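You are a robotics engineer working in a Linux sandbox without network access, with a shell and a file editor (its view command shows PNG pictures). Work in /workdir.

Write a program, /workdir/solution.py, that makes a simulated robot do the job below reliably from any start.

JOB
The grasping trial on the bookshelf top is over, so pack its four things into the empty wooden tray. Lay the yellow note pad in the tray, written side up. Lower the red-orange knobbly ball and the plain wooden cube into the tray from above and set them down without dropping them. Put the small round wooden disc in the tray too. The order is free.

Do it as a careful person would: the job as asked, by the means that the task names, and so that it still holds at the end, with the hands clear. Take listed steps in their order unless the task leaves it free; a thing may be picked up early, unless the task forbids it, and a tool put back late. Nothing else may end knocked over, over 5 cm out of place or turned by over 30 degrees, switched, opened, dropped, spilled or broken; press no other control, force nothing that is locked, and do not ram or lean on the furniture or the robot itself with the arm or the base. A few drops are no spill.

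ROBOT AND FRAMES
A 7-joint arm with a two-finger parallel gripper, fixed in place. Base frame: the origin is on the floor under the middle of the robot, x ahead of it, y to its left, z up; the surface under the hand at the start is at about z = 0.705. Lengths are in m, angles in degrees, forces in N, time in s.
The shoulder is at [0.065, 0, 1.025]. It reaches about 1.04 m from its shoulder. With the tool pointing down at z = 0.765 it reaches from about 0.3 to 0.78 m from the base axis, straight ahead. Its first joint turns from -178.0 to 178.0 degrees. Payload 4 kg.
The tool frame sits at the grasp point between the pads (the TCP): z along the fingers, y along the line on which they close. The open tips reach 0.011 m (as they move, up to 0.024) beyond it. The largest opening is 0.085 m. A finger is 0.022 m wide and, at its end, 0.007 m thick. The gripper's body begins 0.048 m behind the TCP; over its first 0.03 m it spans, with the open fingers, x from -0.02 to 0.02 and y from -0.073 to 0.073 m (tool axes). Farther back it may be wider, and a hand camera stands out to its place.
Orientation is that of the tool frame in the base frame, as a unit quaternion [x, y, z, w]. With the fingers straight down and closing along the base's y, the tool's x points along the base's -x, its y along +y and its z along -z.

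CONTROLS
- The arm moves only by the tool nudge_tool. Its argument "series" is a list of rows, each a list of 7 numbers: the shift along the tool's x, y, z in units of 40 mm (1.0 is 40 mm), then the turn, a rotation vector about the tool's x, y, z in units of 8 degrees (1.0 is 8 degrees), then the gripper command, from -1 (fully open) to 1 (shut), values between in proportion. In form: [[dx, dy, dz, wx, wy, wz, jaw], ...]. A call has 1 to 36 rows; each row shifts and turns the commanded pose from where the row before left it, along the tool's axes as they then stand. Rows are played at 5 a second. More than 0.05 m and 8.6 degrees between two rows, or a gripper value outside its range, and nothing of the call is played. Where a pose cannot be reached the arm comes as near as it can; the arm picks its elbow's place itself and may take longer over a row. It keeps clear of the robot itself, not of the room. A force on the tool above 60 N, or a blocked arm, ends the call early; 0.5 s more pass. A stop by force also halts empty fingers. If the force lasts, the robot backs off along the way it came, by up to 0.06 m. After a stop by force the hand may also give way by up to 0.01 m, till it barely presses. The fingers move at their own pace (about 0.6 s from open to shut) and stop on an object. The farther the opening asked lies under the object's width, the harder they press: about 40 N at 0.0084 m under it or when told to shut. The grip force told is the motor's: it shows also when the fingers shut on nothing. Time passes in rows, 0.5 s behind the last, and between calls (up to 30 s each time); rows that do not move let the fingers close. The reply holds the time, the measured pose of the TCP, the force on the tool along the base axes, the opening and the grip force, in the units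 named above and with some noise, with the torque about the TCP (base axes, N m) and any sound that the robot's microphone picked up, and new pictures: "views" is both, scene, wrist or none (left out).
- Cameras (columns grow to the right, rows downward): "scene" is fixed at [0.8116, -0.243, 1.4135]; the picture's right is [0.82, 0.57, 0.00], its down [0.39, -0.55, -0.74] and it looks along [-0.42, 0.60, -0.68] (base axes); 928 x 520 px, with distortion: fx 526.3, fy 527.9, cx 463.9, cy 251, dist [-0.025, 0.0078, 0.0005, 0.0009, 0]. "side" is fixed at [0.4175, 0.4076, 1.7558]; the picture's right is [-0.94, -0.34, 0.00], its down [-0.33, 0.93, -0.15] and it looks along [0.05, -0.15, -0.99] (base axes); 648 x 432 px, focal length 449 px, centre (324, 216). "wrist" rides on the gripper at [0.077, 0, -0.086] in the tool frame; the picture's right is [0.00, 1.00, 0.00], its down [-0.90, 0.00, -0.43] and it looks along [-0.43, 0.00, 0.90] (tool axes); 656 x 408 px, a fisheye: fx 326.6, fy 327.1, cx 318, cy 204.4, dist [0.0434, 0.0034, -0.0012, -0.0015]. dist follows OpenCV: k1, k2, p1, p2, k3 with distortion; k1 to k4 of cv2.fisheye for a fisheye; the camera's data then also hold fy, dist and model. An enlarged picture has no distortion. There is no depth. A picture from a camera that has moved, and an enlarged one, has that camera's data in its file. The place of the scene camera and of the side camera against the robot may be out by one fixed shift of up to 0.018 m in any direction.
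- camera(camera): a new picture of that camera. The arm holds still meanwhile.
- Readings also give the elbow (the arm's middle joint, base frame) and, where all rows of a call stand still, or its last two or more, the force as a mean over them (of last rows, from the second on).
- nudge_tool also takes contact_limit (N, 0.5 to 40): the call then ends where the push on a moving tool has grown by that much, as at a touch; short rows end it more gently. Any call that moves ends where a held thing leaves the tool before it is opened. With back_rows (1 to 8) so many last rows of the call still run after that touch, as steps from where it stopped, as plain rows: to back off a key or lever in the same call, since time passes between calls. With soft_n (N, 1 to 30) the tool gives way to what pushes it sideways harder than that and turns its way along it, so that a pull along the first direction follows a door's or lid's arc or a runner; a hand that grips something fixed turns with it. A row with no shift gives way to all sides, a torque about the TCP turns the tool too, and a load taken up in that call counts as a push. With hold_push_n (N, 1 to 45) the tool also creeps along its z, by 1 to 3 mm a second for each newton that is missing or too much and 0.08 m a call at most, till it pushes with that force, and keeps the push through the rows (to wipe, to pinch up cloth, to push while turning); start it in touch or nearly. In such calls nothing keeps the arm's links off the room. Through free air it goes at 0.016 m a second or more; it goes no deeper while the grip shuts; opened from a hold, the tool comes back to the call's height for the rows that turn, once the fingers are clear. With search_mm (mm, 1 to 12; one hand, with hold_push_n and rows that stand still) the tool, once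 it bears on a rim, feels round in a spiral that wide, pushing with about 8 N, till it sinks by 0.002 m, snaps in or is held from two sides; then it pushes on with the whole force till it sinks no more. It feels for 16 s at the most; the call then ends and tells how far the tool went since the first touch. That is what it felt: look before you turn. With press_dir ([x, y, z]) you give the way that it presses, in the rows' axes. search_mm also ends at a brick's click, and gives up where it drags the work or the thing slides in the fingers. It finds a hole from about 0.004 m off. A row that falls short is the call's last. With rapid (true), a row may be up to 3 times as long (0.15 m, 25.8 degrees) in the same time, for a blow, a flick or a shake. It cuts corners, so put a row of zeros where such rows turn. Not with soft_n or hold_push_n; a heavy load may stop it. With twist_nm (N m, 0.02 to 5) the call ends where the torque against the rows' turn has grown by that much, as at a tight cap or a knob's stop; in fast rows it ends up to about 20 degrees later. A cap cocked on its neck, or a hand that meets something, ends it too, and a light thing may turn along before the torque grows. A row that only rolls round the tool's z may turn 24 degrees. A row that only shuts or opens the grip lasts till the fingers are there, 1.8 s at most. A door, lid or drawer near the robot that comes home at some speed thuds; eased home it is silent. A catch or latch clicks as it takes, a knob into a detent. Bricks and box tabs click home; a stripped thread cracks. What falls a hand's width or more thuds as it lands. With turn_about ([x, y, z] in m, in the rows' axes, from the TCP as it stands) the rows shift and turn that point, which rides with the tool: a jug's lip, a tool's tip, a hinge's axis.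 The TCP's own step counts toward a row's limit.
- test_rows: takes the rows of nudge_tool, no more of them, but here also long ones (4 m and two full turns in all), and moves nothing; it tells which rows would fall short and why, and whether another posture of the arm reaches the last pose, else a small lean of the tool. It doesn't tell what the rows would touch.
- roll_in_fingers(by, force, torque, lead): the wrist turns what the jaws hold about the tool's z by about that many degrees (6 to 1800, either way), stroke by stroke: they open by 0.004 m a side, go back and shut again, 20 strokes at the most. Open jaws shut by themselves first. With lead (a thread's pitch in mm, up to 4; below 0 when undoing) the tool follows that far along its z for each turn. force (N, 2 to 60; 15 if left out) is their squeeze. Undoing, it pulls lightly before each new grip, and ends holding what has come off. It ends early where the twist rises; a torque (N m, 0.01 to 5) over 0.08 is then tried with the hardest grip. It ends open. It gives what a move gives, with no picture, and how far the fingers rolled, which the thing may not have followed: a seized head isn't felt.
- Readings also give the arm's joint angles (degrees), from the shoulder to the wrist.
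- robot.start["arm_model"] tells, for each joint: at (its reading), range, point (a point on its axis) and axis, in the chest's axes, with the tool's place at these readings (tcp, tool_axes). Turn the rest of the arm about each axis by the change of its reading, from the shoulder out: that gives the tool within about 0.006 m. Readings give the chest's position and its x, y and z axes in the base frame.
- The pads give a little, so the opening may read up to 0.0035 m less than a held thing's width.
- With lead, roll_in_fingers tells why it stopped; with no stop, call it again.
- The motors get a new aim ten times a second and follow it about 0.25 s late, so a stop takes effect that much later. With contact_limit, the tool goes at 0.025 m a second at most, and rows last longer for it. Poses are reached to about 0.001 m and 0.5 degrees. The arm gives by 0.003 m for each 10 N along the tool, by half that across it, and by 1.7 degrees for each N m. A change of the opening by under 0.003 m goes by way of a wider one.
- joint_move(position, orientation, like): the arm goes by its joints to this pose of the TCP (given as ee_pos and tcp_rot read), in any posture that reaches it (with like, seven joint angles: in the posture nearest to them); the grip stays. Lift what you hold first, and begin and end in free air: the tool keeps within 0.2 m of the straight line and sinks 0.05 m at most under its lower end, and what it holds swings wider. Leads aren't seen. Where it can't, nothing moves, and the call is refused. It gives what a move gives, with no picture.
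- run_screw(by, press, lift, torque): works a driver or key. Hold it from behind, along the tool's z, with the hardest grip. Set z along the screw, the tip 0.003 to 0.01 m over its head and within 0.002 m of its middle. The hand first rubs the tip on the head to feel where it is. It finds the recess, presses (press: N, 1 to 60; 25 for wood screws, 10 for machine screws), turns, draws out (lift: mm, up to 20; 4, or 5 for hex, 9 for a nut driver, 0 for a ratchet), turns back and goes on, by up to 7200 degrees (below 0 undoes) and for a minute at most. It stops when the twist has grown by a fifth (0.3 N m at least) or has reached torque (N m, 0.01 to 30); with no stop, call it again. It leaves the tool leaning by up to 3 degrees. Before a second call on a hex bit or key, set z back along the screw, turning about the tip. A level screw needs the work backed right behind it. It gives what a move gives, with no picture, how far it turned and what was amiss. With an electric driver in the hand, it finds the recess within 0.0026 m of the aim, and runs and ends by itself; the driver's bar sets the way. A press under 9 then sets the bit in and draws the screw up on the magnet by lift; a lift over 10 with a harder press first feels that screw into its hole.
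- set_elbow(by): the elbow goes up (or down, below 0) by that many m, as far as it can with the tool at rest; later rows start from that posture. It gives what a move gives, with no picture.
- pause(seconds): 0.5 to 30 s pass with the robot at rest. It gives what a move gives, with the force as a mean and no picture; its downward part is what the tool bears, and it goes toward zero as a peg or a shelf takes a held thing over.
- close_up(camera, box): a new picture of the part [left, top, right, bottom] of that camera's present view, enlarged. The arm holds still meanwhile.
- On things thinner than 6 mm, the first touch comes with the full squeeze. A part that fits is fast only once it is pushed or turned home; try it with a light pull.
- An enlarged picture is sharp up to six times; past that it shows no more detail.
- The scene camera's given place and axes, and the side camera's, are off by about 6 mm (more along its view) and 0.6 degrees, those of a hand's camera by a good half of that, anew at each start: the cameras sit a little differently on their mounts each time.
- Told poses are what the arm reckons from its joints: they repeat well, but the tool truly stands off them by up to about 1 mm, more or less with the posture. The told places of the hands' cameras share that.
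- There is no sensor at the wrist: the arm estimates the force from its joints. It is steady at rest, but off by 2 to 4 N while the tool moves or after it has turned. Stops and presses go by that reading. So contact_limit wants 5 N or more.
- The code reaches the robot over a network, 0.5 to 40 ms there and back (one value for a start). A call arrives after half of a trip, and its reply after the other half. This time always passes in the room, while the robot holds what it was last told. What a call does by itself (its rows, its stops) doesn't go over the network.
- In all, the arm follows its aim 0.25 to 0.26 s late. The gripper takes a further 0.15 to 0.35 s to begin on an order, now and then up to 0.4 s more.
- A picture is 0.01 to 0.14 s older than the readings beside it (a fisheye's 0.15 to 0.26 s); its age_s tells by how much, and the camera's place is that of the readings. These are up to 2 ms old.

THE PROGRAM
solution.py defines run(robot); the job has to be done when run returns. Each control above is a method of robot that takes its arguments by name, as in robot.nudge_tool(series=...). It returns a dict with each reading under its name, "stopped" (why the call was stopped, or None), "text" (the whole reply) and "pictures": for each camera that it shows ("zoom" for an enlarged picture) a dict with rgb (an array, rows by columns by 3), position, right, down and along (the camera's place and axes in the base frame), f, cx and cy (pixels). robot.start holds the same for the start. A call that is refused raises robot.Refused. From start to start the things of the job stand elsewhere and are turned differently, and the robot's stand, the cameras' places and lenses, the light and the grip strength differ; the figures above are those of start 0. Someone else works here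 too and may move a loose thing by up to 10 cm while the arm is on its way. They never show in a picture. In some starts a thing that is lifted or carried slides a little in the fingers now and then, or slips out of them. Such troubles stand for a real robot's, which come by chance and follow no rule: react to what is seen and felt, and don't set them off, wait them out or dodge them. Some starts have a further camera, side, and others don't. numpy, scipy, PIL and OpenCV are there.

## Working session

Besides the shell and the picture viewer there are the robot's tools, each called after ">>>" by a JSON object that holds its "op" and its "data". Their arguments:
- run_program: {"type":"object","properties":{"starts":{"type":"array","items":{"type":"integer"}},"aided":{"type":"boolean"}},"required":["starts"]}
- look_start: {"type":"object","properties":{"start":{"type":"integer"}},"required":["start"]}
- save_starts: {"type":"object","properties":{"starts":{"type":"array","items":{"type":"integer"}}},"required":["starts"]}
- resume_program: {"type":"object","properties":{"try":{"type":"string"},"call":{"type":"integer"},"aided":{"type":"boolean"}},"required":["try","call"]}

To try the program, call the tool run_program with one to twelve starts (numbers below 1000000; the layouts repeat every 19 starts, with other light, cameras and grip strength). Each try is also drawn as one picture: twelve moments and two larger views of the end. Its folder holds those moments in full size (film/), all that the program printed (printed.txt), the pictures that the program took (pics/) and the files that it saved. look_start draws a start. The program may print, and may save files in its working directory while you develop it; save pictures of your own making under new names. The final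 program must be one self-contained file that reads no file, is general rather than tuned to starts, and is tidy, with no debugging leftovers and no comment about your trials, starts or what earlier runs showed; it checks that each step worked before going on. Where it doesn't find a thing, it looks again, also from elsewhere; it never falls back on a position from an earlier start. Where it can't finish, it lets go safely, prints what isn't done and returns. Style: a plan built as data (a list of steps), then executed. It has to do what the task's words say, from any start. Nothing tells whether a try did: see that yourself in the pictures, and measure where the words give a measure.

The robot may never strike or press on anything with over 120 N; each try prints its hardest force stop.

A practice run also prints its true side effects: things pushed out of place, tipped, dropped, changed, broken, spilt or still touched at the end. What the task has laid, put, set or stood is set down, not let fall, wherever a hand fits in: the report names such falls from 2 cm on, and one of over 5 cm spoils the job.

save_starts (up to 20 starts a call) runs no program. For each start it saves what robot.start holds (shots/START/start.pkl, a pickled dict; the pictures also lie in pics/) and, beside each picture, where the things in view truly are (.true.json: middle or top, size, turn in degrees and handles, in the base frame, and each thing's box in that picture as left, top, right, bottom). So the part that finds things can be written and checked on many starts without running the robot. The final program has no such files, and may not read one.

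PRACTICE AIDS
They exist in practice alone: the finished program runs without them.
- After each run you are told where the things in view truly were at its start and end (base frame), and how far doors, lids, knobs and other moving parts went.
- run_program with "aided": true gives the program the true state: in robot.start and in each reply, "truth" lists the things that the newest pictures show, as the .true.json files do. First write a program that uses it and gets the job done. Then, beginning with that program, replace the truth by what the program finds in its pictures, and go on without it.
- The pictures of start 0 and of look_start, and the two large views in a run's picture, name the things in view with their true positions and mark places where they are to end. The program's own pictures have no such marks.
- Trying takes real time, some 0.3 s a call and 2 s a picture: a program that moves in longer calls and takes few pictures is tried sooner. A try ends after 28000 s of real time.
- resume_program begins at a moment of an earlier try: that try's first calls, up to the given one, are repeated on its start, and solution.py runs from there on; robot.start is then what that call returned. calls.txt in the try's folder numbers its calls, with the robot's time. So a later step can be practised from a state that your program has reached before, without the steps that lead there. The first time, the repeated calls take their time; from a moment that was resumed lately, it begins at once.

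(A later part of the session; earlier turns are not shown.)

```bash
cd /workdir; python3 -c "
import pickle, json
for i in range(20):
    s=pickle.load(open(f'shots/{i}/start.pkl','rb'))
    print(i, s['ee_pos'], s['tcp_rot'], s.get('chest position'), {c:(p['position'],p['rgb'].shape, p['f']) for c,p in s['pictures'].items()})
    seen={}
    for c in ['scene','wrist','side']:
        try: t=json.load(open(f'shots/{i}/pics/000_{c}.true.json'))
        except Exception as e: print(e); continue
        if i==0: print(type(t))
        for o in (t if isinstance(t,list) else t.get('things',t)):
            seen.setdefault(json.dumps({k:v for k,v in o.items() if k!='box'}),[]).append(c)
    for k,v in seen.items(): print('   ',k,v)
"
```

```text
0 [0.0605, 0.4561, 1.0322] [0.0, 1.0, 0.0, 0.0] [0.0001, -0.0001, 1.0247] {'scene': (array([ 0.8116, -0.243 ,  1.4135]), (520, 928, 3), 526.3), 'wrist': (array([-0.0171,  0.4553,  1.1192]), (408, 656, 3), 326.6), 'side': (array([0.4175, 0.4076, 1.7558]), (432, 648, 3), 448.7)}
<class 'dict'>
<class 'dict'>
<class 'dict'>
    {"name": "note pad", "centre": [0.63, 0.093, 0.71], "size": [0.076, 0.076, 0.011], "yaw": -91.0, "tilt": 0, "foot_top_z": [0.705, 0.716]} ['scene', 'wrist', 'side']
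    {"name": "block tray", "top": [0.489, 0.6, 0.71], "size": [0.24, 0.18], "yaw": 49.0} ['scene', 'wrist', 'side']
    {"name": "knobbly ball", "centre": [0.313, 0.495, 0.736], "corners": [[0.332, 0.521, 0.74], [0.286, 0.512, 0.74], [0.296, 0.468, 0.739], [0.339, 0.475, 0.735]], "top_z": 0.768} ['scene', 'wrist', 'side']
    {"name": "wooden cube", "centre": [0.383, 0.431, 0.73], "size": [0.05, 0.05, 0.05], "yaw": 90.0, "tilt": 0, "foot_top_z": [0.705, 0.755]} ['scene', 'wrist', 'side']
    {"name": "wooden disc", "centre": [0.592, 0.272, 0.716], "size": [0.039, 0.039, 0.022], "yaw": -93.0, "tilt": 0, "foot_top_z": [0.705, 0.727]} ['scene', 'wrist', 'side']
    {"name": "block tray", "centre": [0.489, 0.6, 0.722], "size": [0.26, 0.2, 0.035], "yaw": 49.0, "tilt": 0, "foot_top_z": [0.705, 0.74]} ['scene', 'wrist', 'side']
    {"name": "square peg", "centre": [0.054, 0.563, 0.742], "size": [0.022, 0.022, 0.075], "yaw": -55.0, "tilt": 0, "foot_top_z": [0.705, 0.78]} ['scene', 'wrist', 'side']
    {"name": "square peg", "centre": [-0.024, 0.598, 0.742], "size": [0.022, 0.022, 0.075], "yaw": -25.0, "tilt": 0, "foot_top_z": [0.705, 0.78]} ['scene', 'wrist', 'side']
1 [0.4592, -0.008, 1.0275] [0.0, 1.0, 0.0, -0.001] [0.0002, 0.0001, 1.0248] {'scene': (array([0.8747, 0.0197, 1.5855]), (520, 928, 3), 598.9), 'wrist': (array([ 0.3817, -0.0085,  1.1143]), (408, 656, 3), 326.6), 'side': (array([0.3802, 0.3729, 1.7591]), (432, 648, 3), 430.0)}
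    {"name": "note pad", "centre": [0.556, 0.011, 0.71], "size": [0.076, 0.076, 0.011], "yaw": 84.0, "tilt": 0, "foot_top_z": [0.705, 0.716]} ['scene', 'wrist', 'side']
    {"name": "block tray", "top": [0.403, 0.561, 0.71], "size": [0.24, 0.18], "yaw": -157.0} ['scene', 'wrist', 'side']
    {"name": "knobbly ball", "centre": [0.242, 0.425, 0.736], "corners": [[0.262, 0.45, 0.74], [0.215, 0.442, 0.74], [0.226, 0.398, 0.739], [0.268, 0.404, 0.735]], "top_z": 0.768} ['scene', 'wrist', 'side']
    {"name": "wooden cube", "centre": [0.431, 0.252, 0.73], "size": [0.05, 0.05, 0.05], "yaw": -168.0, "tilt": 0, "foot_top_z": [0.705, 0.755]} ['scene', 'wrist', 'side']
    {"name": "wooden disc", "centre": [0.539, 0.362, 0.716], "size": [0.039, 0.039, 0.022], "yaw": -125.0, "tilt": 0, "foot_top_z": [0.705, 0.727]} ['scene', 'wrist', 'side']
    {"name": "block tray", "centre": [0.403, 0.561, 0.722], "size": [0.26, 0.2, 0.035], "yaw": -157.0, "tilt": 0, "foot_top_z": [0.705, 0.74]} ['scene', 'wrist', 'side']
    {"name": "axis sketch", "centre": [0.481, 0.124, 0.705], "corners": [[0.567, 0.111, 0.705], [0.466, 0.21, 0.705], [0.394, 0.137, 0.705], [0.496, 0.038, 0.705]], "top_z": 0.705, "own_corners": [[0.394, 0.137, 0.705], [0.496, 0.038, 0.705], [0.567, 0.111, 0.705], [0.466, 0.21, 0.705]], "lies_open": 1.0} ['scene', 'wrist', 'side']
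    {"name": "joystick", "centre": [0.73, -0.11, 0.793], "handles": [[0.73, -0.11, 0.797]], "moves": "turns", "axis": [0.58, 0.81, 0.0], "pivot": [0.73, -0.11, 0.747], "now": -0.0, "shut_open": [-20.0, 20.0]} ['scene', 'wrist', 'side']
    {"name": "barrel plug", "centre": [0.643, 0.066, 0.71], "size": [0.039, 0.01, 0.01], "yaw": -94.0, "tilt": 0, "foot_top_z": [0.705, 0.715]} ['scene', 'wrist', 'side']
    {"name": "adapter lead", "centre": [0.647, 0.137, 0.71], "corners": [[0.651, 0.187, 0.715], [0.651, 0.187, 0.715], [0.644, 0.086, 0.71], [0.644, 0.086, 0.71]], "top_z": 0.715} ['scene', 'wrist', 'side']
    {"name": "controller power button", "centre": [0.757, -0.039, 0.751], "handles": [[0.756, -0.039, 0.753]], "moves": "slides", "axis": [0.16, 0.23, -0.96], "now": -0.0, "shut_open": [0.0, 0.002]} ['scene', 'wrist', 'side']
    {"name": "controller auto button", "centre": [0.773, -0.05, 0.751], "handles": [[0.772, -0.051, 0.753]], "moves": "slides", "axis": [0.16, 0.23, -0.96], "now": -0.0, "shut_open": [0.0, 0.002]} ['scene', 'wrist', 'side']
    {"name": "joystick controller", "centre": [0.753, -0.078, 0.734], "size": [0.066, 0.168, 0.057], "yaw": -36.0, "tilt": 0, "foot_top_z": [0.705, 0.762]} ['scene', 'wrist', 'side']
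    {"name": "controller zero button", "centre": [0.789, -0.062, 0.751], "handles": [[0.789, -0.062, 0.753]], "moves": "slides", "axis": [0.16, 0.23, -0.96], "now": -0.0, "shut_open": [0.0, 0.002]} ['scene', 'wrist', 'side']
2 [0.3324, 0.3174, 1.0184] [-0.001, 1.0, 0.0, 0.0] [0.0001, -0.0001, 1.0249] {'scene': (array([ 0.9251, -0.3152,  1.3309]), (520, 928, 3), 509.9), 'wrist': (array([0.2558, 0.3166, 1.1051]), (408, 656, 3), 326.6), 'side': (array([0.3957, 0.3657, 1.7154]), (432, 648, 3), 377.4)}
    {"name": "note pad", "centre": [0.677, -0.008, 0.71], "size": [0.076, 0.076, 0.011], "yaw": -128.0, "tilt": 0, "foot_top_z": [0.705, 0.716]} ['scene', 'wrist', 'side']
    {"name": "block tray", "top": [0.466, 0.551, 0.71], "size": [0.24, 0.18], "yaw": -45.0} ['scene', 'wrist', 'side']
    {"name": "knobbly ball", "centre": [0.277, 0.46, 0.736], "corners": [[0.297, 0.486, 0.74], [0.25, 0.477, 0.74], [0.261, 0.433, 0.739], [0.303, 0.44, 0.735]], "top_z": 0.768} ['scene', 'wrist', 'side']
    {"name": "wooden cube", "centre": [0.414, 0.23, 0.73], "size": [0.05, 0.05, 0.05], "yaw": -45.0, "tilt": 0, "foot_top_z": [0.705, 0.755]} ['scene', 'wrist', 'side']
    {"name": "wooden disc", "centre": [0.498, 0.322, 0.716], "size": [0.039, 0.039, 0.022], "yaw": 122.0, "tilt": 0, "foot_top_z": [0.705, 0.727]} ['scene', 'wrist', 'side']
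    {"name": "block tray", "centre": [0.466, 0.551, 0.722], "size": [0.26, 0.2, 0.035], "yaw": -45.0, "tilt": 0, "foot_top_z": [0.705, 0.74]} ['scene', 'wrist', 'side']
    {"name": "axis sketch", "centre": [0.516, 0.159, 0.705], "corners": [[0.602, 0.147, 0.705], [0.501, 0.245, 0.705], [0.43, 0.172, 0.705], [0.531, 0.073, 0.705]], "top_z": 0.705, "own_corners": [[0.43, 0.172, 0.705], [0.531, 0.073, 0.705], [0.602, 0.147, 0.705], [0.501, 0.245, 0.705]], "lies_open": 1.0} ['scene', 'wrist', 'side']
3 [0.4182, 0.3467, 0.9808] [-0.001, 1.0, 0.0, 0.0] [-0.0, 0.0003, 1.0249] {'scene': (array([-0.1586,  0.8043,  1.4209]), (520, 928, 3), 575.6), 'wrist': (array([0.3406, 0.3457, 1.0677]), (408, 656, 3), 326.6), 'side': (array([0.3702, 0.0786, 2.1129]), (432, 648, 3), 520.6)}
    {"name": "note pad", "centre": [0.576, 0.059, 0.71], "size": [0.076, 0.076, 0.011], "yaw": -37.0, "tilt": 0, "foot_top_z": [0.705, 0.716]} ['scene', 'wrist', 'side']
    {"name": "block tray", "top": [0.413, 0.638, 0.71], "size": [0.24, 0.18], "yaw": 112.0} ['scene', 'wrist', 'side']
    {"name": "knobbly ball", "centre": [0.242, 0.495, 0.736], "corners": [[0.261, 0.521, 0.74], [0.215, 0.513, 0.74], [0.225, 0.469, 0.739], [0.268, 0.475, 0.735]], "top_z": 0.768} ['scene', 'wrist', 'side']
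    {"name": "wooden cube", "centre": [0.355, 0.291, 0.73], "size": [0.05, 0.05, 0.05], "yaw": 103.0, "tilt": 0, "foot_top_z": [0.705, 0.755]} ['scene', 'wrist', 'side']
    {"name": "wooden disc", "centre": [0.527, 0.374, 0.716], "size": [0.039, 0.039, 0.022], "yaw": -155.0, "tilt": 0, "foot_top_z": [0.705, 0.727]} ['scene', 'wrist', 'side']
    {"name": "block tray", "centre": [0.413, 0.638, 0.722], "size": [0.26, 0.2, 0.035], "yaw": 112.0, "tilt": 0, "foot_top_z": [0.705, 0.74]} ['scene', 'wrist', 'side']
    {"name": "axis sketch", "centre": [0.481, 0.195, 0.705], "corners": [[0.567, 0.182, 0.705], [0.466, 0.281, 0.705], [0.394, 0.207, 0.705], [0.496, 0.109, 0.705]], "top_z": 0.705, "own_corners": [[0.394, 0.207, 0.705], [0.496, 0.109, 0.705], [0.567, 0.182, 0.705], [0.466, 0.281, 0.705]], "lies_open": 1.0} ['scene', 'wrist', 'side']
    {"name": "power adapter", "centre": [0.661, 0.331, 0.716], "size": [0.058, 0.143, 0.023], "yaw": -19.0, "tilt": 0, "foot_top_z": [0.705, 0.728]} ['scene', 'wrist', 'side']
    {"name": "adapter lead", "centre": [0.647, 0.208, 0.71], "corners": [[0.651, 0.258, 0.715], [0.651, 0.258, 0.715], [0.644, 0.157, 0.71], [0.644, 0.157, 0.71]], "top_z": 0.715} ['scene', 'wrist', 'side']
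    {"name": "barrel plug", "centre": [0.643, 0.137, 0.71], "size": [0.039, 0.01, 0.01], "yaw": -94.0, "tilt": 0, "foot_top_z": [0.705, 0.715]} ['scene', 'wrist', 'side']
    {"name": "marker cap", "centre": [0.637, 0.602, 1.217], "size": [0.018, 0.018, 0.042], "yaw": 45.0, "tilt": 90, "foot_top_z": [1.208, 1.226]} ['scene', 'wrist', 'side']
    {"name": "board marker", "centre": [0.678, 0.561, 1.217], "size": [0.017, 0.017, 0.125], "yaw": 45.0, "tilt": 90, "foot_top_z": [1.208, 1.225]} ['scene', 'wrist', 'side']
    {"name": "book", "centre": [0.468, 0.258, 0.568], "size": [0.245, 0.2, 0.018], "yaw": -50.0, "tilt": 0, "foot_top_z": [0.559, 0.577]} ['scene', 'wrist', 'side']
    {"name": "board marker", "centre": [0.633, 0.64, 1.217], "size": [0.017, 0.017, 0.11], "yaw": -135.0, "tilt": 90, "foot_top_z": [1.208, 1.225]} ['scene', 'wrist', 'side']
    {"name": "power supply box", "centre": [0.765, 0.257, 0.731], "size": [0.079, 0.149, 0.052], "yaw": -33.0, "tilt": 0, "foot_top_z": [0.705, 0.757]} ['scene', 'wrist', 'side']
    {"name": "book", "centre": [0.448, 0.263, 0.548], "size": [0.234, 0.18, 0.021], "yaw": -45.0, "tilt": 0, "foot_top_z": [0.538, 0.559]} ['scene', 'wrist', 'side']
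4 [0.5416, 0.0461, 1.0046] [0.0, 1.0, 0.0, 0.0] [-0.0001, 0.0001, 1.0248] {'scene': (array([0.0562, 0.8779, 1.4472]), (520, 928, 3), 572.5), 'wrist': (array([0.4649, 0.0468, 1.0912]), (408, 656, 3), 326.6), 'side': (array([0.4437, 0.4236, 1.7543]), (432, 648, 3), 400.7)}
    {"name": "note pad", "centre": [0.593, 0.081, 0.71], "size": [0.076, 0.076, 0.011], "yaw": 135.0, "tilt": 0, "foot_top_z": [0.705, 0.716]} ['scene', 'wrist', 'side']
    {"name": "block tray", "top": [0.427, 0.61, 0.71], "size": [0.24, 0.18], "yaw": 54.0} ['scene', 'wrist', 'side']
    {"name": "knobbly ball", "centre": [0.242, 0.495, 0.736], "corners": [[0.261, 0.521, 0.74], [0.215, 0.513, 0.74], [0.225, 0.469, 0.739], [0.268, 0.475, 0.735]], "top_z": 0.768} ['scene', 'wrist', 'side']
    {"name": "wooden cube", "centre": [0.336, 0.41, 0.73], "size": [0.05, 0.05, 0.05], "yaw": 155.0, "tilt": 0, "foot_top_z": [0.705, 0.755]} ['scene', 'wrist', 'side']
    {"name": "wooden disc", "centre": [0.582, 0.451, 0.716], "size": [0.039, 0.039, 0.022], "yaw": -163.0, "tilt": 0, "foot_top_z": [0.705, 0.727]} ['scene', 'wrist', 'side']
    {"name": "block tray", "centre": [0.427, 0.61, 0.722], "size": [0.26, 0.2, 0.035], "yaw": 54.0, "tilt": 0, "foot_top_z": [0.705, 0.74]} ['scene', 'wrist', 'side']
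    {"name": "joystick", "centre": [0.73, -0.039, 0.793], "handles": [[0.73, -0.039, 0.797]], "moves": "turns", "axis": [0.58, 0.81, 0.0], "pivot": [0.73, -0.039, 0.747], "now": -0.0, "shut_open": [-20.0, 20.0]} ['scene', 'wrist', 'side']
    {"name": "barrel plug", "centre": [0.643, 0.137, 0.71], "size": [0.039, 0.01, 0.01], "yaw": -94.0, "tilt": 0, "foot_top_z": [0.705, 0.715]} ['scene', 'wrist', 'side']
    {"name": "controller power button", "centre": [0.756, 0.033, 0.751], "handles": [[0.756, 0.032, 0.753]], "moves": "slides", "axis": [0.16, 0.23, -0.96], "now": -0.0, "shut_open": [0.0, 0.002]} ['scene', 'wrist', 'side']
    {"name": "axis sketch", "centre": [0.481, 0.195, 0.705], "corners": [[0.567, 0.182, 0.705], [0.466, 0.281, 0.705], [0.394, 0.207, 0.705], [0.496, 0.109, 0.705]], "top_z": 0.705, "own_corners": [[0.394, 0.207, 0.705], [0.496, 0.109, 0.705], [0.567, 0.182, 0.705], [0.466, 0.281, 0.705]], "lies_open": 1.0} ['scene', 'wrist', 'side']
    {"name": "controller auto button", "centre": [0.773, 0.021, 0.751], "handles": [[0.772, 0.02, 0.753]], "moves": "slides", "axis": [0.16, 0.23, -0.96], "now": -0.0, "shut_open": [0.0, 0.002]} ['scene', 'wrist', 'side']
    {"name": "joystick controller", "centre": [0.753, -0.007, 0.734], "size": [0.066, 0.168, 0.057], "yaw": -36.0, "tilt": 0, "foot_top_z": [0.705, 0.762]} ['scene', 'wrist', 'side']
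    {"name": "adapter lead", "centre": [0.647, 0.208, 0.71], "corners": [[0.651, 0.258, 0.715], [0.651, 0.258, 0.715], [0.644, 0.157, 0.71], [0.644, 0.157, 0.71]], "top_z": 0.715} ['scene', 'wrist', 'side']
    {"name": "controller zero button", "centre": [0.789, 0.009, 0.751], "handles": [[0.789, 0.009, 0.753]], "moves": "slides", "axis": [0.16, 0.23, -0.96], "now": -0.0, "shut_open": [0.0, 0.002]} ['scene', 'wrist', 'side']
    {"name": "power supply box", "centre": [0.765, 0.257, 0.731], "size": [0.079, 0.149, 0.052], "yaw": -33.0, "tilt": 0, "foot_top_z": [0.705, 0.757]} ['scene', 'wrist', 'side']
    {"name": "power adapter", "centre": [0.661, 0.331, 0.716], "size": [0.058, 0.143, 0.023], "yaw": -19.0, "tilt": 0, "foot_top_z": [0.705, 0.728]} ['scene', 'wrist', 'side']
5 [0.1264, 0.4791, 1.0166] [0.0, 1.0, 0.0, 0.0] [-0.0, 0.0, 1.0246] {'scene': (array([ 0.9595, -0.1218,  1.3611]), (520, 928, 3), 584.8), 'wrist': (array([0.0488, 0.4786, 1.1032]), (408, 656, 3), 326.6), 'side': (array([0.3967, 0.1711, 1.737 ]), (432, 648, 3), 442.5)}
    {"name": "note pad", "centre": [0.549, 0.099, 0.71], "size": [0.076, 0.076, 0.011], "yaw": -43.0, "tilt": 0, "foot_top_z": [0.705, 0.716]} ['scene', 'wrist', 'side']
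    {"name": "block tray", "top": [0.425, 0.6, 0.71], "size": [0.24, 0.18], "yaw": 145.0} ['scene', 'wrist', 'side']
    {"name": "knobbly ball", "centre": [0.242, 0.495, 0.736], "corners": [[0.261, 0.521, 0.74], [0.215, 0.513, 0.74], [0.225, 0.469, 0.739], [0.268, 0.475, 0.735]], "top_z": 0.768} ['scene', 'wrist', 'side']
    {"name": "wooden cube", "centre": [0.174, 0.464, 0.73], "size": [0.05, 0.05, 0.05], "yaw": -100.0, "tilt": 0, "foot_top_z": [0.705, 0.755]} ['scene', 'wrist', 'side']
    {"name": "wooden disc", "centre": [0.387, 0.309, 0.716], "size": [0.039, 0.039, 0.022], "yaw": 16.0, "tilt": 0, "foot_top_z": [0.705, 0.727]} ['scene', 'wrist', 'side']
    {"name": "block tray", "centre": [0.425, 0.6, 0.722], "size": [0.26, 0.2, 0.035], "yaw": 145.0, "tilt": 0, "foot_top_z": [0.705, 0.74]} ['scene', 'wrist', 'side']
    {"name": "square peg", "centre": [0.04, 0.695, 0.742], "size": [0.022, 0.022, 0.075], "yaw": -55.0, "tilt": 0, "foot_top_z": [0.705, 0.78]} ['scene', 'wrist', 'side']
    {"name": "square peg", "centre": [-0.038, 0.73, 0.742], "size": [0.022, 0.022, 0.075], "yaw": -25.0, "tilt": 0, "foot_top_z": [0.705, 0.78]} ['scene', 'wrist', 'side']
6 [0.4125, 0.3533, 0.9529] [0.0, 1.0, 0.0, 0.0] [0.0, 0.0001, 1.0249] {'scene': (array([-0.3311,  0.4988,  1.3211]), (520, 928, 3), 694.1), 'wrist': (array([0.3353, 0.3525, 1.0391]), (408, 656, 3), 326.6), 'side': (array([0.2554, 0.5115, 2.11  ]), (432, 648, 3), 592.6)}
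    {"name": "note pad", "centre": [0.588, 0.047, 0.71], "size": [0.076, 0.076, 0.011], "yaw": -64.0, "tilt": 0, "foot_top_z": [0.705, 0.716]} ['scene', 'wrist', 'side']
< truncated lines 81-169 >
...0.3684, 0.176 , 1.0619]), (408, 656, 3), 326.6), 'side': (array([0.6044, 0.1176, 1.7657]), (432, 648, 3), 418.5)}
    {"name": "note pad", "centre": [0.619, -0.033, 0.71], "size": [0.076, 0.076, 0.011], "yaw": -159.0, "tilt": 0, "foot_top_z": [0.705, 0.716]} ['scene', 'wrist', 'side']
    {"name": "block tray", "top": [0.373, 0.587, 0.71], "size": [0.24, 0.18], "yaw": 45.0} ['scene', 'wrist', 'side']
    {"name": "knobbly ball", "centre": [0.242, 0.425, 0.736], "corners": [[0.261, 0.45, 0.74], [0.215, 0.442, 0.74], [0.225, 0.398, 0.739], [0.268, 0.405, 0.735]], "top_z": 0.768} ['scene', 'wrist', 'side']
    {"name": "wooden cube", "centre": [0.174, 0.448, 0.73], "size": [0.05, 0.05, 0.05], "yaw": -104.0, "tilt": 0, "foot_top_z": [0.705, 0.755]} ['scene', 'wrist', 'side']
    {"name": "wooden disc", "centre": [0.425, 0.325, 0.716], "size": [0.039, 0.039, 0.022], "yaw": 171.0, "tilt": 0, "foot_top_z": [0.705, 0.727]} ['scene', 'wrist', 'side']
    {"name": "block tray", "centre": [0.373, 0.587, 0.722], "size": [0.26, 0.2, 0.035], "yaw": 45.0, "tilt": 0, "foot_top_z": [0.705, 0.74]} ['scene', 'wrist', 'side']
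    {"name": "axis sketch", "centre": [0.481, 0.124, 0.705], "corners": [[0.567, 0.111, 0.705], [0.466, 0.21, 0.705], [0.394, 0.137, 0.705], [0.496, 0.038, 0.705]], "top_z": 0.705, "own_corners": [[0.394, 0.137, 0.705], [0.496, 0.038, 0.705], [0.567, 0.111, 0.705], [0.466, 0.21, 0.705]], "lies_open": 1.0} ['scene', 'wrist', 'side']
    {"name": "adapter lead", "centre": [0.647, 0.137, 0.71], "corners": [[0.651, 0.187, 0.715], [0.651, 0.187, 0.715], [0.644, 0.086, 0.71], [0.644, 0.086, 0.71]], "top_z": 0.715} ['scene', 'wrist', 'side']
    {"name": "power adapter", "centre": [0.661, 0.261, 0.716], "size": [0.058, 0.143, 0.023], "yaw": -19.0, "tilt": 0, "foot_top_z": [0.705, 0.728]} ['scene', 'wrist', 'side']
    {"name": "barrel plug", "centre": [0.643, 0.066, 0.71], "size": [0.039, 0.01, 0.01], "yaw": -94.0, "tilt": 0, "foot_top_z": [0.705, 0.715]} ['scene', 'wrist', 'side']
    {"name": "power supply box", "centre": [0.765, 0.186, 0.731], "size": [0.079, 0.149, 0.052], "yaw": -33.0, "tilt": 0, "foot_top_z": [0.705, 0.757]} ['scene', 'wrist', 'side']
    {"name": "controller power button", "centre": [0.757, -0.038, 0.751], "handles": [[0.756, -0.039, 0.753]], "moves": "slides", "axis": [0.16, 0.23, -0.96], "now": -0.0, "shut_open": [0.0, 0.002]} ['scene', 'wrist', 'side']
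    {"name": "joystick", "centre": [0.73, -0.11, 0.793], "handles": [[0.73, -0.11, 0.797]], "moves": "turns", "axis": [0.58, 0.81, 0.0], "pivot": [0.73, -0.11, 0.747], "now": -0.0, "shut_open": [-20.0, 20.0]} ['scene', 'wrist', 'side']
15 [0.3922, 0.285, 0.982] [0.0, 1.0, 0.0, 0.0] [0.0002, 0.0, 1.0247] {'scene': (array([ 1.0427, -0.0018,  1.4817]), (520, 928, 3), 615.7), 'wrist': (array([0.3145, 0.285 , 1.0687]), (408, 656, 3), 326.6), 'side': (array([0.4248, 0.5026, 1.7583]), (432, 648, 3), 402.4)}
    {"name": "note pad", "centre": [0.611, 0.023, 0.71], "size": [0.076, 0.076, 0.011], "yaw": 42.0, "tilt": 0, "foot_top_z": [0.705, 0.716]} ['scene', 'wrist', 'side']
    {"name": "block tray", "top": [0.464, 0.602, 0.71], "size": [0.24, 0.18], "yaw": 119.0} ['scene', 'wrist', 'side']
    {"name": "knobbly ball", "centre": [0.277, 0.46, 0.736], "corners": [[0.297, 0.486, 0.74], [0.25, 0.477, 0.74], [0.261, 0.433, 0.739], [0.303, 0.44, 0.735]], "top_z": 0.768} ['scene', 'wrist', 'side']
    {"name": "wooden cube", "centre": [0.306, 0.329, 0.73], "size": [0.05, 0.05, 0.05], "yaw": 109.0, "tilt": 0, "foot_top_z": [0.705, 0.755]} ['scene', 'wrist', 'side']
    {"name": "wooden disc", "centre": [0.527, 0.345, 0.716], "size": [0.039, 0.039, 0.022], "yaw": -54.0, "tilt": 0, "foot_top_z": [0.705, 0.727]} ['scene', 'wrist', 'side']
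    {"name": "block tray", "centre": [0.464, 0.602, 0.722], "size": [0.26, 0.2, 0.035], "yaw": 119.0, "tilt": 0, "foot_top_z": [0.705, 0.74]} ['scene', 'wrist', 'side']
    {"name": "axis sketch", "centre": [0.516, 0.159, 0.705], "corners": [[0.602, 0.147, 0.705], [0.501, 0.245, 0.705], [0.43, 0.172, 0.705], [0.531, 0.073, 0.705]], "top_z": 0.705, "own_corners": [[0.43, 0.172, 0.705], [0.531, 0.073, 0.705], [0.602, 0.147, 0.705], [0.501, 0.245, 0.705]], "lies_open": 1.0} ['scene', 'wrist', 'side']
    {"name": "power adapter", "centre": [0.696, 0.296, 0.716], "size": [0.058, 0.143, 0.023], "yaw": -19.0, "tilt": 0, "foot_top_z": [0.705, 0.728]} ['scene', 'wrist', 'side']
    {"name": "adapter lead", "centre": [0.683, 0.172, 0.71], "corners": [[0.686, 0.223, 0.715], [0.686, 0.223, 0.715], [0.68, 0.121, 0.71], [0.68, 0.121, 0.71]], "top_z": 0.715} ['scene', 'wrist', 'side']
    {"name": "barrel plug", "centre": [0.678, 0.101, 0.71], "size": [0.039, 0.01, 0.01], "yaw": -94.0, "tilt": 0, "foot_top_z": [0.705, 0.715]} ['scene', 'wrist', 'side']
16 [0.0839, 0.4516, 1.0579] [0.0, 1.0, -0.001, 0.0] [0.0001, 0.0001, 1.0249] {'scene': (array([ 1.0925, -0.0692,  1.3564]), (520, 928, 3), 546.8), 'wrist': (array([0.0073, 0.4511, 1.1446]), (408, 656, 3), 326.6), 'side': (array([0.6962, 0.1947, 1.7257]), (432, 648, 3), 473.0)}
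    {"name": "note pad", "centre": [0.593, -0.022, 0.71], "size": [0.076, 0.076, 0.011], "yaw": 162.0, "tilt": 0, "foot_top_z": [0.705, 0.716]} ['scene', 'wrist', 'side']
    {"name": "block tray", "top": [0.424, 0.54, 0.71], "size": [0.24, 0.18], "yaw": -57.0} ['scene', 'wrist', 'side']
    {"name": "knobbly ball", "centre": [0.242, 0.425, 0.736], "corners": [[0.262, 0.45, 0.74], [0.215, 0.442, 0.74], [0.226, 0.398, 0.739], [0.268, 0.404, 0.735]], "top_z": 0.768} ['scene', 'wrist', 'side']
    {"name": "wooden cube", "centre": [0.305, 0.342, 0.73], "size": [0.05, 0.05, 0.05], "yaw": 123.0, "tilt": 0, "foot_top_z": [0.705, 0.755]} ['scene', 'wrist', 'side']
    {"name": "wooden disc", "centre": [0.375, 0.289, 0.716], "size": [0.039, 0.039, 0.022], "yaw": -129.0, "tilt": 0, "foot_top_z": [0.705, 0.727]} ['scene', 'wrist', 'side']
    {"name": "block tray", "centre": [0.424, 0.54, 0.722], "size": [0.26, 0.2, 0.035], "yaw": -57.0, "tilt": 0, "foot_top_z": [0.705, 0.74]} ['scene', 'wrist', 'side']
    {"name": "square peg", "centre": [0.045, 0.62, 0.742], "size": [0.022, 0.022, 0.075], "yaw": -55.0, "tilt": 0, "foot_top_z": [0.705, 0.78]} ['scene', 'wrist', 'side']
    {"name": "square peg", "centre": [-0.033, 0.655, 0.742], "size": [0.022, 0.022, 0.075], "yaw": -25.0, "tilt": 0, "foot_top_z": [0.705, 0.78]} ['scene', 'wrist', 'side']
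17 [0.5076, 0.1943, 0.9987] [0.0, 1.0, 0.0, 0.0] [-0.0001, -0.0001, 1.0248] {'scene': (array([-0.1383,  0.5698,  1.4826]), (520, 928, 3), 604.2), 'wrist': (array([0.4312, 0.1936, 1.0855]), (408, 656, 3), 326.6), 'side': (array([0.4319, 0.1632, 2.0752]), (432, 648, 3), 593.5)}
    {"name": "note pad", "centre": [0.539, 0.047, 0.71], "size": [0.076, 0.076, 0.011], "yaw": 124.0, "tilt": 0, "foot_top_z": [0.705, 0.716]} ['scene', 'wrist', 'side']
    {"name": "block tray", "top": [0.395, 0.551, 0.71], "size": [0.24, 0.18], "yaw": -45.0} ['scene', 'wrist', 'side']
    {"name": "knobbly ball", "centre": [0.207, 0.46, 0.736], "corners": [[0.226, 0.486, 0.74], [0.18, 0.477, 0.74], [0.19, 0.433, 0.739], [0.232, 0.44, 0.735]], "top_z": 0.768} ['scene', 'wrist', 'side']
    {"name": "wooden cube", "centre": [0.165, 0.398, 0.73], "size": [0.05, 0.05, 0.05], "yaw": -121.0, "tilt": 0, "foot_top_z": [0.705, 0.755]} ['scene', 'wrist', 'side']
    {"name": "wooden disc", "centre": [0.391, 0.248, 0.716], "size": [0.039, 0.039, 0.022], "yaw": -92.0, "tilt": 0, "foot_top_z": [0.705, 0.727]} ['scene', 'wrist', 'side']
    {"name": "block tray", "centre": [0.395, 0.551, 0.722], "size": [0.26, 0.2, 0.035], "yaw": -45.0, "tilt": 0, "foot_top_z": [0.705, 0.74]} ['scene', 'wrist', 'side']
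    {"name": "axis sketch", "centre": [0.445, 0.159, 0.705], "corners": [[0.532, 0.146, 0.705], [0.43, 0.245, 0.705], [0.359, 0.172, 0.705], [0.46, 0.073, 0.705]], "top_z": 0.705, "own_corners": [[0.359, 0.172, 0.705], [0.46, 0.073, 0.705], [0.532, 0.146, 0.705], [0.43, 0.245, 0.705]], "lies_open": 1.0} ['scene', 'wrist', 'side']
    {"name": "adapter lead", "centre": [0.612, 0.172, 0.71], "corners": [[0.615, 0.223, 0.715], [0.615, 0.223, 0.715], [0.609, 0.121, 0.71], [0.609, 0.121, 0.71]], "top_z": 0.715} ['scene', 'wrist', 'side']
    {"name": "barrel plug", "centre": [0.608, 0.101, 0.71], "size": [0.039, 0.01, 0.01], "yaw": -94.0, "tilt": 0, "foot_top_z": [0.705, 0.715]} ['scene', 'wrist', 'side']
    {"name": "power adapter", "centre": [0.625, 0.296, 0.716], "size": [0.058, 0.143, 0.023], "yaw": -19.0, "tilt": 0, "foot_top_z": [0.705, 0.728]} ['scene', 'wrist', 'side']
    {"name": "power supply box", "centre": [0.729, 0.222, 0.731], "size": [0.079, 0.149, 0.052], "yaw": -33.0, "tilt": 0, "foot_top_z": [0.705, 0.757]} ['scene', 'wrist', 'side']
    {"name": "controller power button", "centre": [0.721, -0.003, 0.751], "handles": [[0.721, -0.003, 0.753]], "moves": "slides", "axis": [0.16, 0.23, -0.96], "now": -0.0, "shut_open": [0.0, 0.002]} ['scene', 'wrist', 'side']
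    {"name": "joystick", "centre": [0.694, -0.074, 0.793], "handles": [[0.694, -0.074, 0.797]], "moves": "turns", "axis": [0.58, 0.81, 0.0], "pivot": [0.694, -0.074, 0.747], "now": -0.0, "shut_open": [-20.0, 20.0]} ['scene', 'wrist', 'side']
    {"name": "controller auto button", "centre": [0.737, -0.015, 0.751], "handles": [[0.737, -0.015, 0.753]], "moves": "slides", "axis": [0.16, 0.23, -0.96], "now": -0.0, "shut_open": [0.0, 0.002]} ['scene', 'wrist', 'side']
    {"name": "controller zero button", "centre": [0.754, -0.026, 0.751], "handles": [[0.753, -0.027, 0.753]], "moves": "slides", "axis": [0.16, 0.23, -0.96], "now": -0.0, "shut_open": [0.0, 0.002]} ['scene', 'wrist', 'side']
    {"name": "joystick controller", "centre": [0.718, -0.042, 0.734], "size": [0.066, 0.168, 0.057], "yaw": -36.0, "tilt": 0, "foot_top_z": [0.705, 0.762]} ['scene', 'wrist', 'side']
18 [0.5263, 0.143, 0.9749] [0.001, 1.0, 0.0, 0.001] [-0.0001, 0.0001, 1.0247] {'scene': (array([-0.1859,  0.4705,  1.4523]), (520, 928, 3), 694.1), 'wrist': (array([0.4504, 0.1423, 1.0609]), (408, 656, 3), 326.6), 'side': (array([0.595 , 0.0486, 1.6681]), (432, 648, 3), 482.3)}
    {"name": "note pad", "centre": [0.585, 0.063, 0.71], "size": [0.076, 0.076, 0.011], "yaw": -43.0, "tilt": 0, "foot_top_z": [0.705, 0.716]} ['scene', 'wrist', 'side']
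    {"name": "block tray", "top": [0.4, 0.559, 0.71], "size": [0.24, 0.18], "yaw": -48.0} ['scene', 'wrist', 'side']
    {"name": "knobbly ball", "centre": [0.277, 0.46, 0.736], "corners": [[0.297, 0.486, 0.74], [0.251, 0.477, 0.74], [0.261, 0.433, 0.739], [0.303, 0.44, 0.735]], "top_z": 0.768} ['scene', 'wrist', 'side']
    {"name": "wooden cube", "centre": [0.315, 0.344, 0.73], "size": [0.05, 0.05, 0.05], "yaw": -78.0, "tilt": 0, "foot_top_z": [0.705, 0.755]} ['scene', 'wrist', 'side']
    {"name": "wooden disc", "centre": [0.523, 0.364, 0.716], "size": [0.039, 0.039, 0.022], "yaw": -33.0, "tilt": 0, "foot_top_z": [0.705, 0.727]} ['scene', 'wrist', 'side']
    {"name": "block tray", "centre": [0.4, 0.559, 0.722], "size": [0.26, 0.2, 0.035], "yaw": -48.0, "tilt": 0, "foot_top_z": [0.705, 0.74]} ['scene', 'wrist', 'side']
    {"name": "axis sketch", "centre": [0.516, 0.159, 0.705], "corners": [[0.602, 0.146, 0.705], [0.501, 0.245, 0.705], [0.43, 0.172, 0.705], [0.531, 0.073, 0.705]], "top_z": 0.705, "own_corners": [[0.43, 0.172, 0.705], [0.531, 0.073, 0.705], [0.602, 0.146, 0.705], [0.501, 0.245, 0.705]], "lies_open": 1.0} ['scene', 'wrist', 'side']
    {"name": "barrel plug", "centre": [0.678, 0.101, 0.71], "size": [0.039, 0.01, 0.01], "yaw": -94.0, "tilt": 0, "foot_top_z": [0.705, 0.715]} ['scene', 'wrist', 'side']
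    {"name": "adapter lead", "centre": [0.683, 0.172, 0.71], "corners": [[0.686, 0.222, 0.715], [0.686, 0.222, 0.715], [0.68, 0.121, 0.71], [0.68, 0.121, 0.71]], "top_z": 0.715} ['scene', 'wrist', 'side']
    {"name": "power adapter", "centre": [0.696, 0.296, 0.716], "size": [0.058, 0.143, 0.023], "yaw": -19.0, "tilt": 0, "foot_top_z": [0.705, 0.728]} ['scene', 'wrist', 'side']
    {"name": "joystick", "centre": [0.765, -0.075, 0.793], "handles": [[0.765, -0.075, 0.797]], "moves": "turns", "axis": [0.58, 0.81, 0.0], "pivot": [0.765, -0.075, 0.747], "now": -0.0, "shut_open": [-20.0, 20.0]} ['scene', 'wrist', 'side']
    {"name": "power supply box", "centre": [0.8, 0.221, 0.731], "size": [0.079, 0.149, 0.052], "yaw": -33.0, "tilt": 0, "foot_top_z": [0.705, 0.757]} ['scene', 'wrist', 'side']
    {"name": "controller power button", "centre": [0.792, -0.003, 0.751], "handles": [[0.792, -0.003, 0.753]], "moves": "slides", "axis": [0.16, 0.23, -0.96], "now": -0.0, "shut_open": [0.0, 0.002]} ['scene', 'wrist', 'side']
    {"name": "controller auto button", "centre": [0.808, -0.015, 0.751], "handles": [[0.808, -0.015, 0.753]], "moves": "slides", "axis": [0.16, 0.23, -0.96], "now": -0.0, "shut_open": [0.0, 0.002]} ['scene', 'wrist', 'side']
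    {"name": "book", "centre": [0.518, 0.228, 0.588], "size": [0.24, 0.17, 0.022], "yaw": -40.0, "tilt": 0, "foot_top_z": [0.577, 0.599]} ['scene', 'wrist', 'side']
    {"name": "joystick controller", "centre": [0.788, -0.042, 0.734], "size": [0.066, 0.168, 0.057], "yaw": -36.0, "tilt": 0, "foot_top_z": [0.705, 0.762]} ['scene', 'wrist', 'side']
19 [0.0287, 0.4301, 1.0391] [0.0, 1.0, 0.0, 0.0] [0.0002, -0.0001, 1.0248] {'scene': (array([ 0.9972, -0.1276,  1.4176]), (520, 928, 3), 522.4), 'wrist': (array([-0.0485,  0.4291,  1.126 ]), (408, 656, 3), 326.6), 'side': (array([0.104 , 0.3253, 1.7065]), (432, 648, 3), 593.5)}
    {"name": "note pad", "centre": [0.63, 0.093, 0.71], "size": [0.076, 0.076, 0.011], "yaw": -91.0, "tilt": 0, "foot_top_z": [0.705, 0.716]} ['scene', 'wrist', 'side']
    {"name": "block tray", "top": [0.489, 0.6, 0.71], "size": [0.24, 0.18], "yaw": 49.0} ['scene', 'wrist', 'side']
    {"name": "knobbly ball", "centre": [0.313, 0.495, 0.736], "corners": [[0.332, 0.521, 0.74], [0.286, 0.513, 0.74], [0.296, 0.469, 0.739], [0.338, 0.475, 0.735]], "top_z": 0.768} ['scene', 'wrist', 'side']
    {"name": "wooden cube", "centre": [0.383, 0.431, 0.73], "size": [0.05, 0.05, 0.05], "yaw": 90.0, "tilt": 0, "foot_top_z": [0.705, 0.755]} ['scene', 'wrist', 'side']
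    {"name": "wooden disc", "centre": [0.592, 0.272, 0.716], "size": [0.039, 0.039, 0.022], "yaw": -93.0, "tilt": 0, "foot_top_z": [0.705, 0.727]} ['scene', 'wrist', 'side']
    {"name": "block tray", "centre": [0.489, 0.6, 0.722], "size": [0.26, 0.2, 0.035], "yaw": 49.0, "tilt": 0, "foot_top_z": [0.705, 0.74]} ['scene', 'wrist', 'side']
    {"name": "square peg", "centre": [0.054, 0.563, 0.742], "size": [0.022, 0.022, 0.075], "yaw": -55.0, "tilt": 0, "foot_top_z": [0.705, 0.78]} ['scene', 'wrist', 'side']
    {"name": "square peg", "centre": [-0.024, 0.598, 0.742], "size": [0.022, 0.022, 0.075], "yaw": -25.0, "tilt": 0, "foot_top_z": [0.705, 0.78]} ['scene', 'wrist', 'side']
```

```bash
cd /workdir; mkdir -p dev; cat > dev/common.py <<'E'
import pickle, json, numpy as np, os
def load(i):
    s=pickle.load(open(f'/workdir/shots/{i}/start.pkl','rb'))
    t=json.load(open(f'/workdir/shots/{i}/pics/000_scene.true.json'))['things']
    T={}
    for o in t:
        if 'centre' in o: T.setdefault(o['name'],o)
    return s,T
E
cd dev; python3 -c "
from common import *
import cv2
ims=[]
for i in range(19):
    s,T=load(i)
    print(i,' | '.join(f\"{n.split()[1]} {T[n]['centre'][0]:.3f} {T[n]['centre'][1]:.3f} {T[n].get('yaw','')} {T[n].get('size',[''])[0]}\" for n in ['note pad','block tray','knobbly ball','wooden cube','wooden disc']))
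    im=s['pictures']['scene']['rgb'][:,:,::-1].copy()
    im=cv2.resize(im,(620,347),interpolation=cv2.INTER_AREA); cv2.putText(im,str(i),(5,25),0,1,(0,255,255),2)
    ims.append(im)
ims.append(ims[0]*0); ims.append(ims[0]*0)
cv2.imwrite('sheetA.jpg',np.vstack([np.hstack(ims[r*3:r*3+3]) for r in range(0,3)]))
cv2.imwrite('sheetB.jpg',np.vstack([np.hstack(ims[r*3:r*3+3]) for r in range(3,7)]))
"
```

```text
0 pad 0.630 0.093 -91.0 0.076 | tray 0.489 0.600 49.0 0.26 | ball 0.313 0.495   | cube 0.383 0.431 90.0 0.05 | disc 0.592 0.272 -93.0 0.039
1 pad 0.556 0.011 84.0 0.076 | tray 0.403 0.561 -157.0 0.26 | ball 0.242 0.425   | cube 0.431 0.252 -168.0 0.05 | disc 0.539 0.362 -125.0 0.039
2 pad 0.677 -0.008 -128.0 0.076 | tray 0.466 0.551 -45.0 0.26 | ball 0.277 0.460   | cube 0.414 0.230 -45.0 0.05 | disc 0.498 0.322 122.0 0.039
3 pad 0.576 0.059 -37.0 0.076 | tray 0.413 0.638 112.0 0.26 | ball 0.242 0.495   | cube 0.355 0.291 103.0 0.05 | disc 0.527 0.374 -155.0 0.039
4 pad 0.593 0.081 135.0 0.076 | tray 0.427 0.610 54.0 0.26 | ball 0.242 0.495   | cube 0.336 0.410 155.0 0.05 | disc 0.582 0.451 -163.0 0.039
5 pad 0.549 0.099 -43.0 0.076 | tray 0.425 0.600 145.0 0.26 | ball 0.242 0.495   | cube 0.174 0.464 -100.0 0.05 | disc 0.387 0.309 16.0 0.039
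6 pad 0.588 0.047 -64.0 0.076 | tray 0.444 0.627 145.0 0.26 | ball 0.242 0.495   | cube 0.302 0.350 -35.0 0.05 | disc 0.331 0.448 10.0 0.039
7 pad 0.588 -0.004 173.0 0.076 | tray 0.433 0.556 118.0 0.26 | ball 0.242 0.425   | cube 0.328 0.264 144.0 0.05 | disc 0.540 0.359 -89.0 0.039
8 pad 0.549 0.099 -43.0 0.076 | tray 0.408 0.637 58.0 0.26 | ball 0.242 0.495   | cube 0.289 0.395 46.0 0.05 | disc 0.586 0.408 -133.0 0.039
9 pad 0.623 0.026 -52.0 0.076 | tray 0.488 0.588 136.0 0.26 | ball 0.277 0.460   | cube 0.561 0.336 -70.0 0.05 | disc 0.261 0.349 91.0 0.039
10 pad 0.558 0.009 -125.0 0.076 | tray 0.350 0.593 126.0 0.26 | ball 0.207 0.460   | cube 0.228 0.351 -36.0 0.05 | disc 0.399 0.250 134.0 0.039
11 pad 0.652 0.079 -162.0 0.076 | tray 0.473 0.591 -141.0 0.26 | ball 0.313 0.495   | cube 0.383 0.395 170.0 0.05 | disc 0.590 0.328 121.0 0.039
12 pad 0.629 0.012 65.0 0.076 | tray 0.433 0.538 -53.0 0.26 | ball 0.277 0.460   | cube 0.414 0.220 102.0 0.05 | disc 0.363 0.383 -22.0 0.039
13 pad 0.641 0.068 164.0 0.076 | tray 0.421 0.648 43.0 0.26 | ball 0.277 0.531   | cube 0.310 0.436 -85.0 0.05 | disc 0.393 0.338 -79.0 0.039
14 pad 0.619 -0.033 -159.0 0.076 | tray 0.373 0.587 45.0 0.26 | ball 0.242 0.425   | cube 0.174 0.448 -104.0 0.05 | disc 0.425 0.325 171.0 0.039
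15 pad 0.611 0.023 42.0 0.076 | tray 0.464 0.602 119.0 0.26 | ball 0.277 0.460   | cube 0.306 0.329 109.0 0.05 | disc 0.527 0.345 -54.0 0.039
16 pad 0.593 -0.022 162.0 0.076 | tray 0.424 0.540 -57.0 0.26 | ball 0.242 0.425   | cube 0.305 0.342 123.0 0.05 | disc 0.375 0.289 -129.0 0.039
17 pad 0.539 0.047 124.0 0.076 | tray 0.395 0.551 -45.0 0.26 | ball 0.207 0.460   | cube 0.165 0.398 -121.0 0.05 | disc 0.391 0.248 -92.0 0.039
18 pad 0.585 0.063 -43.0 0.076 | tray 0.400 0.559 -48.0 0.26 | ball 0.277 0.460   | cube 0.315 0.344 -78.0 0.05 | disc 0.523 0.364 -33.0 0.039
```

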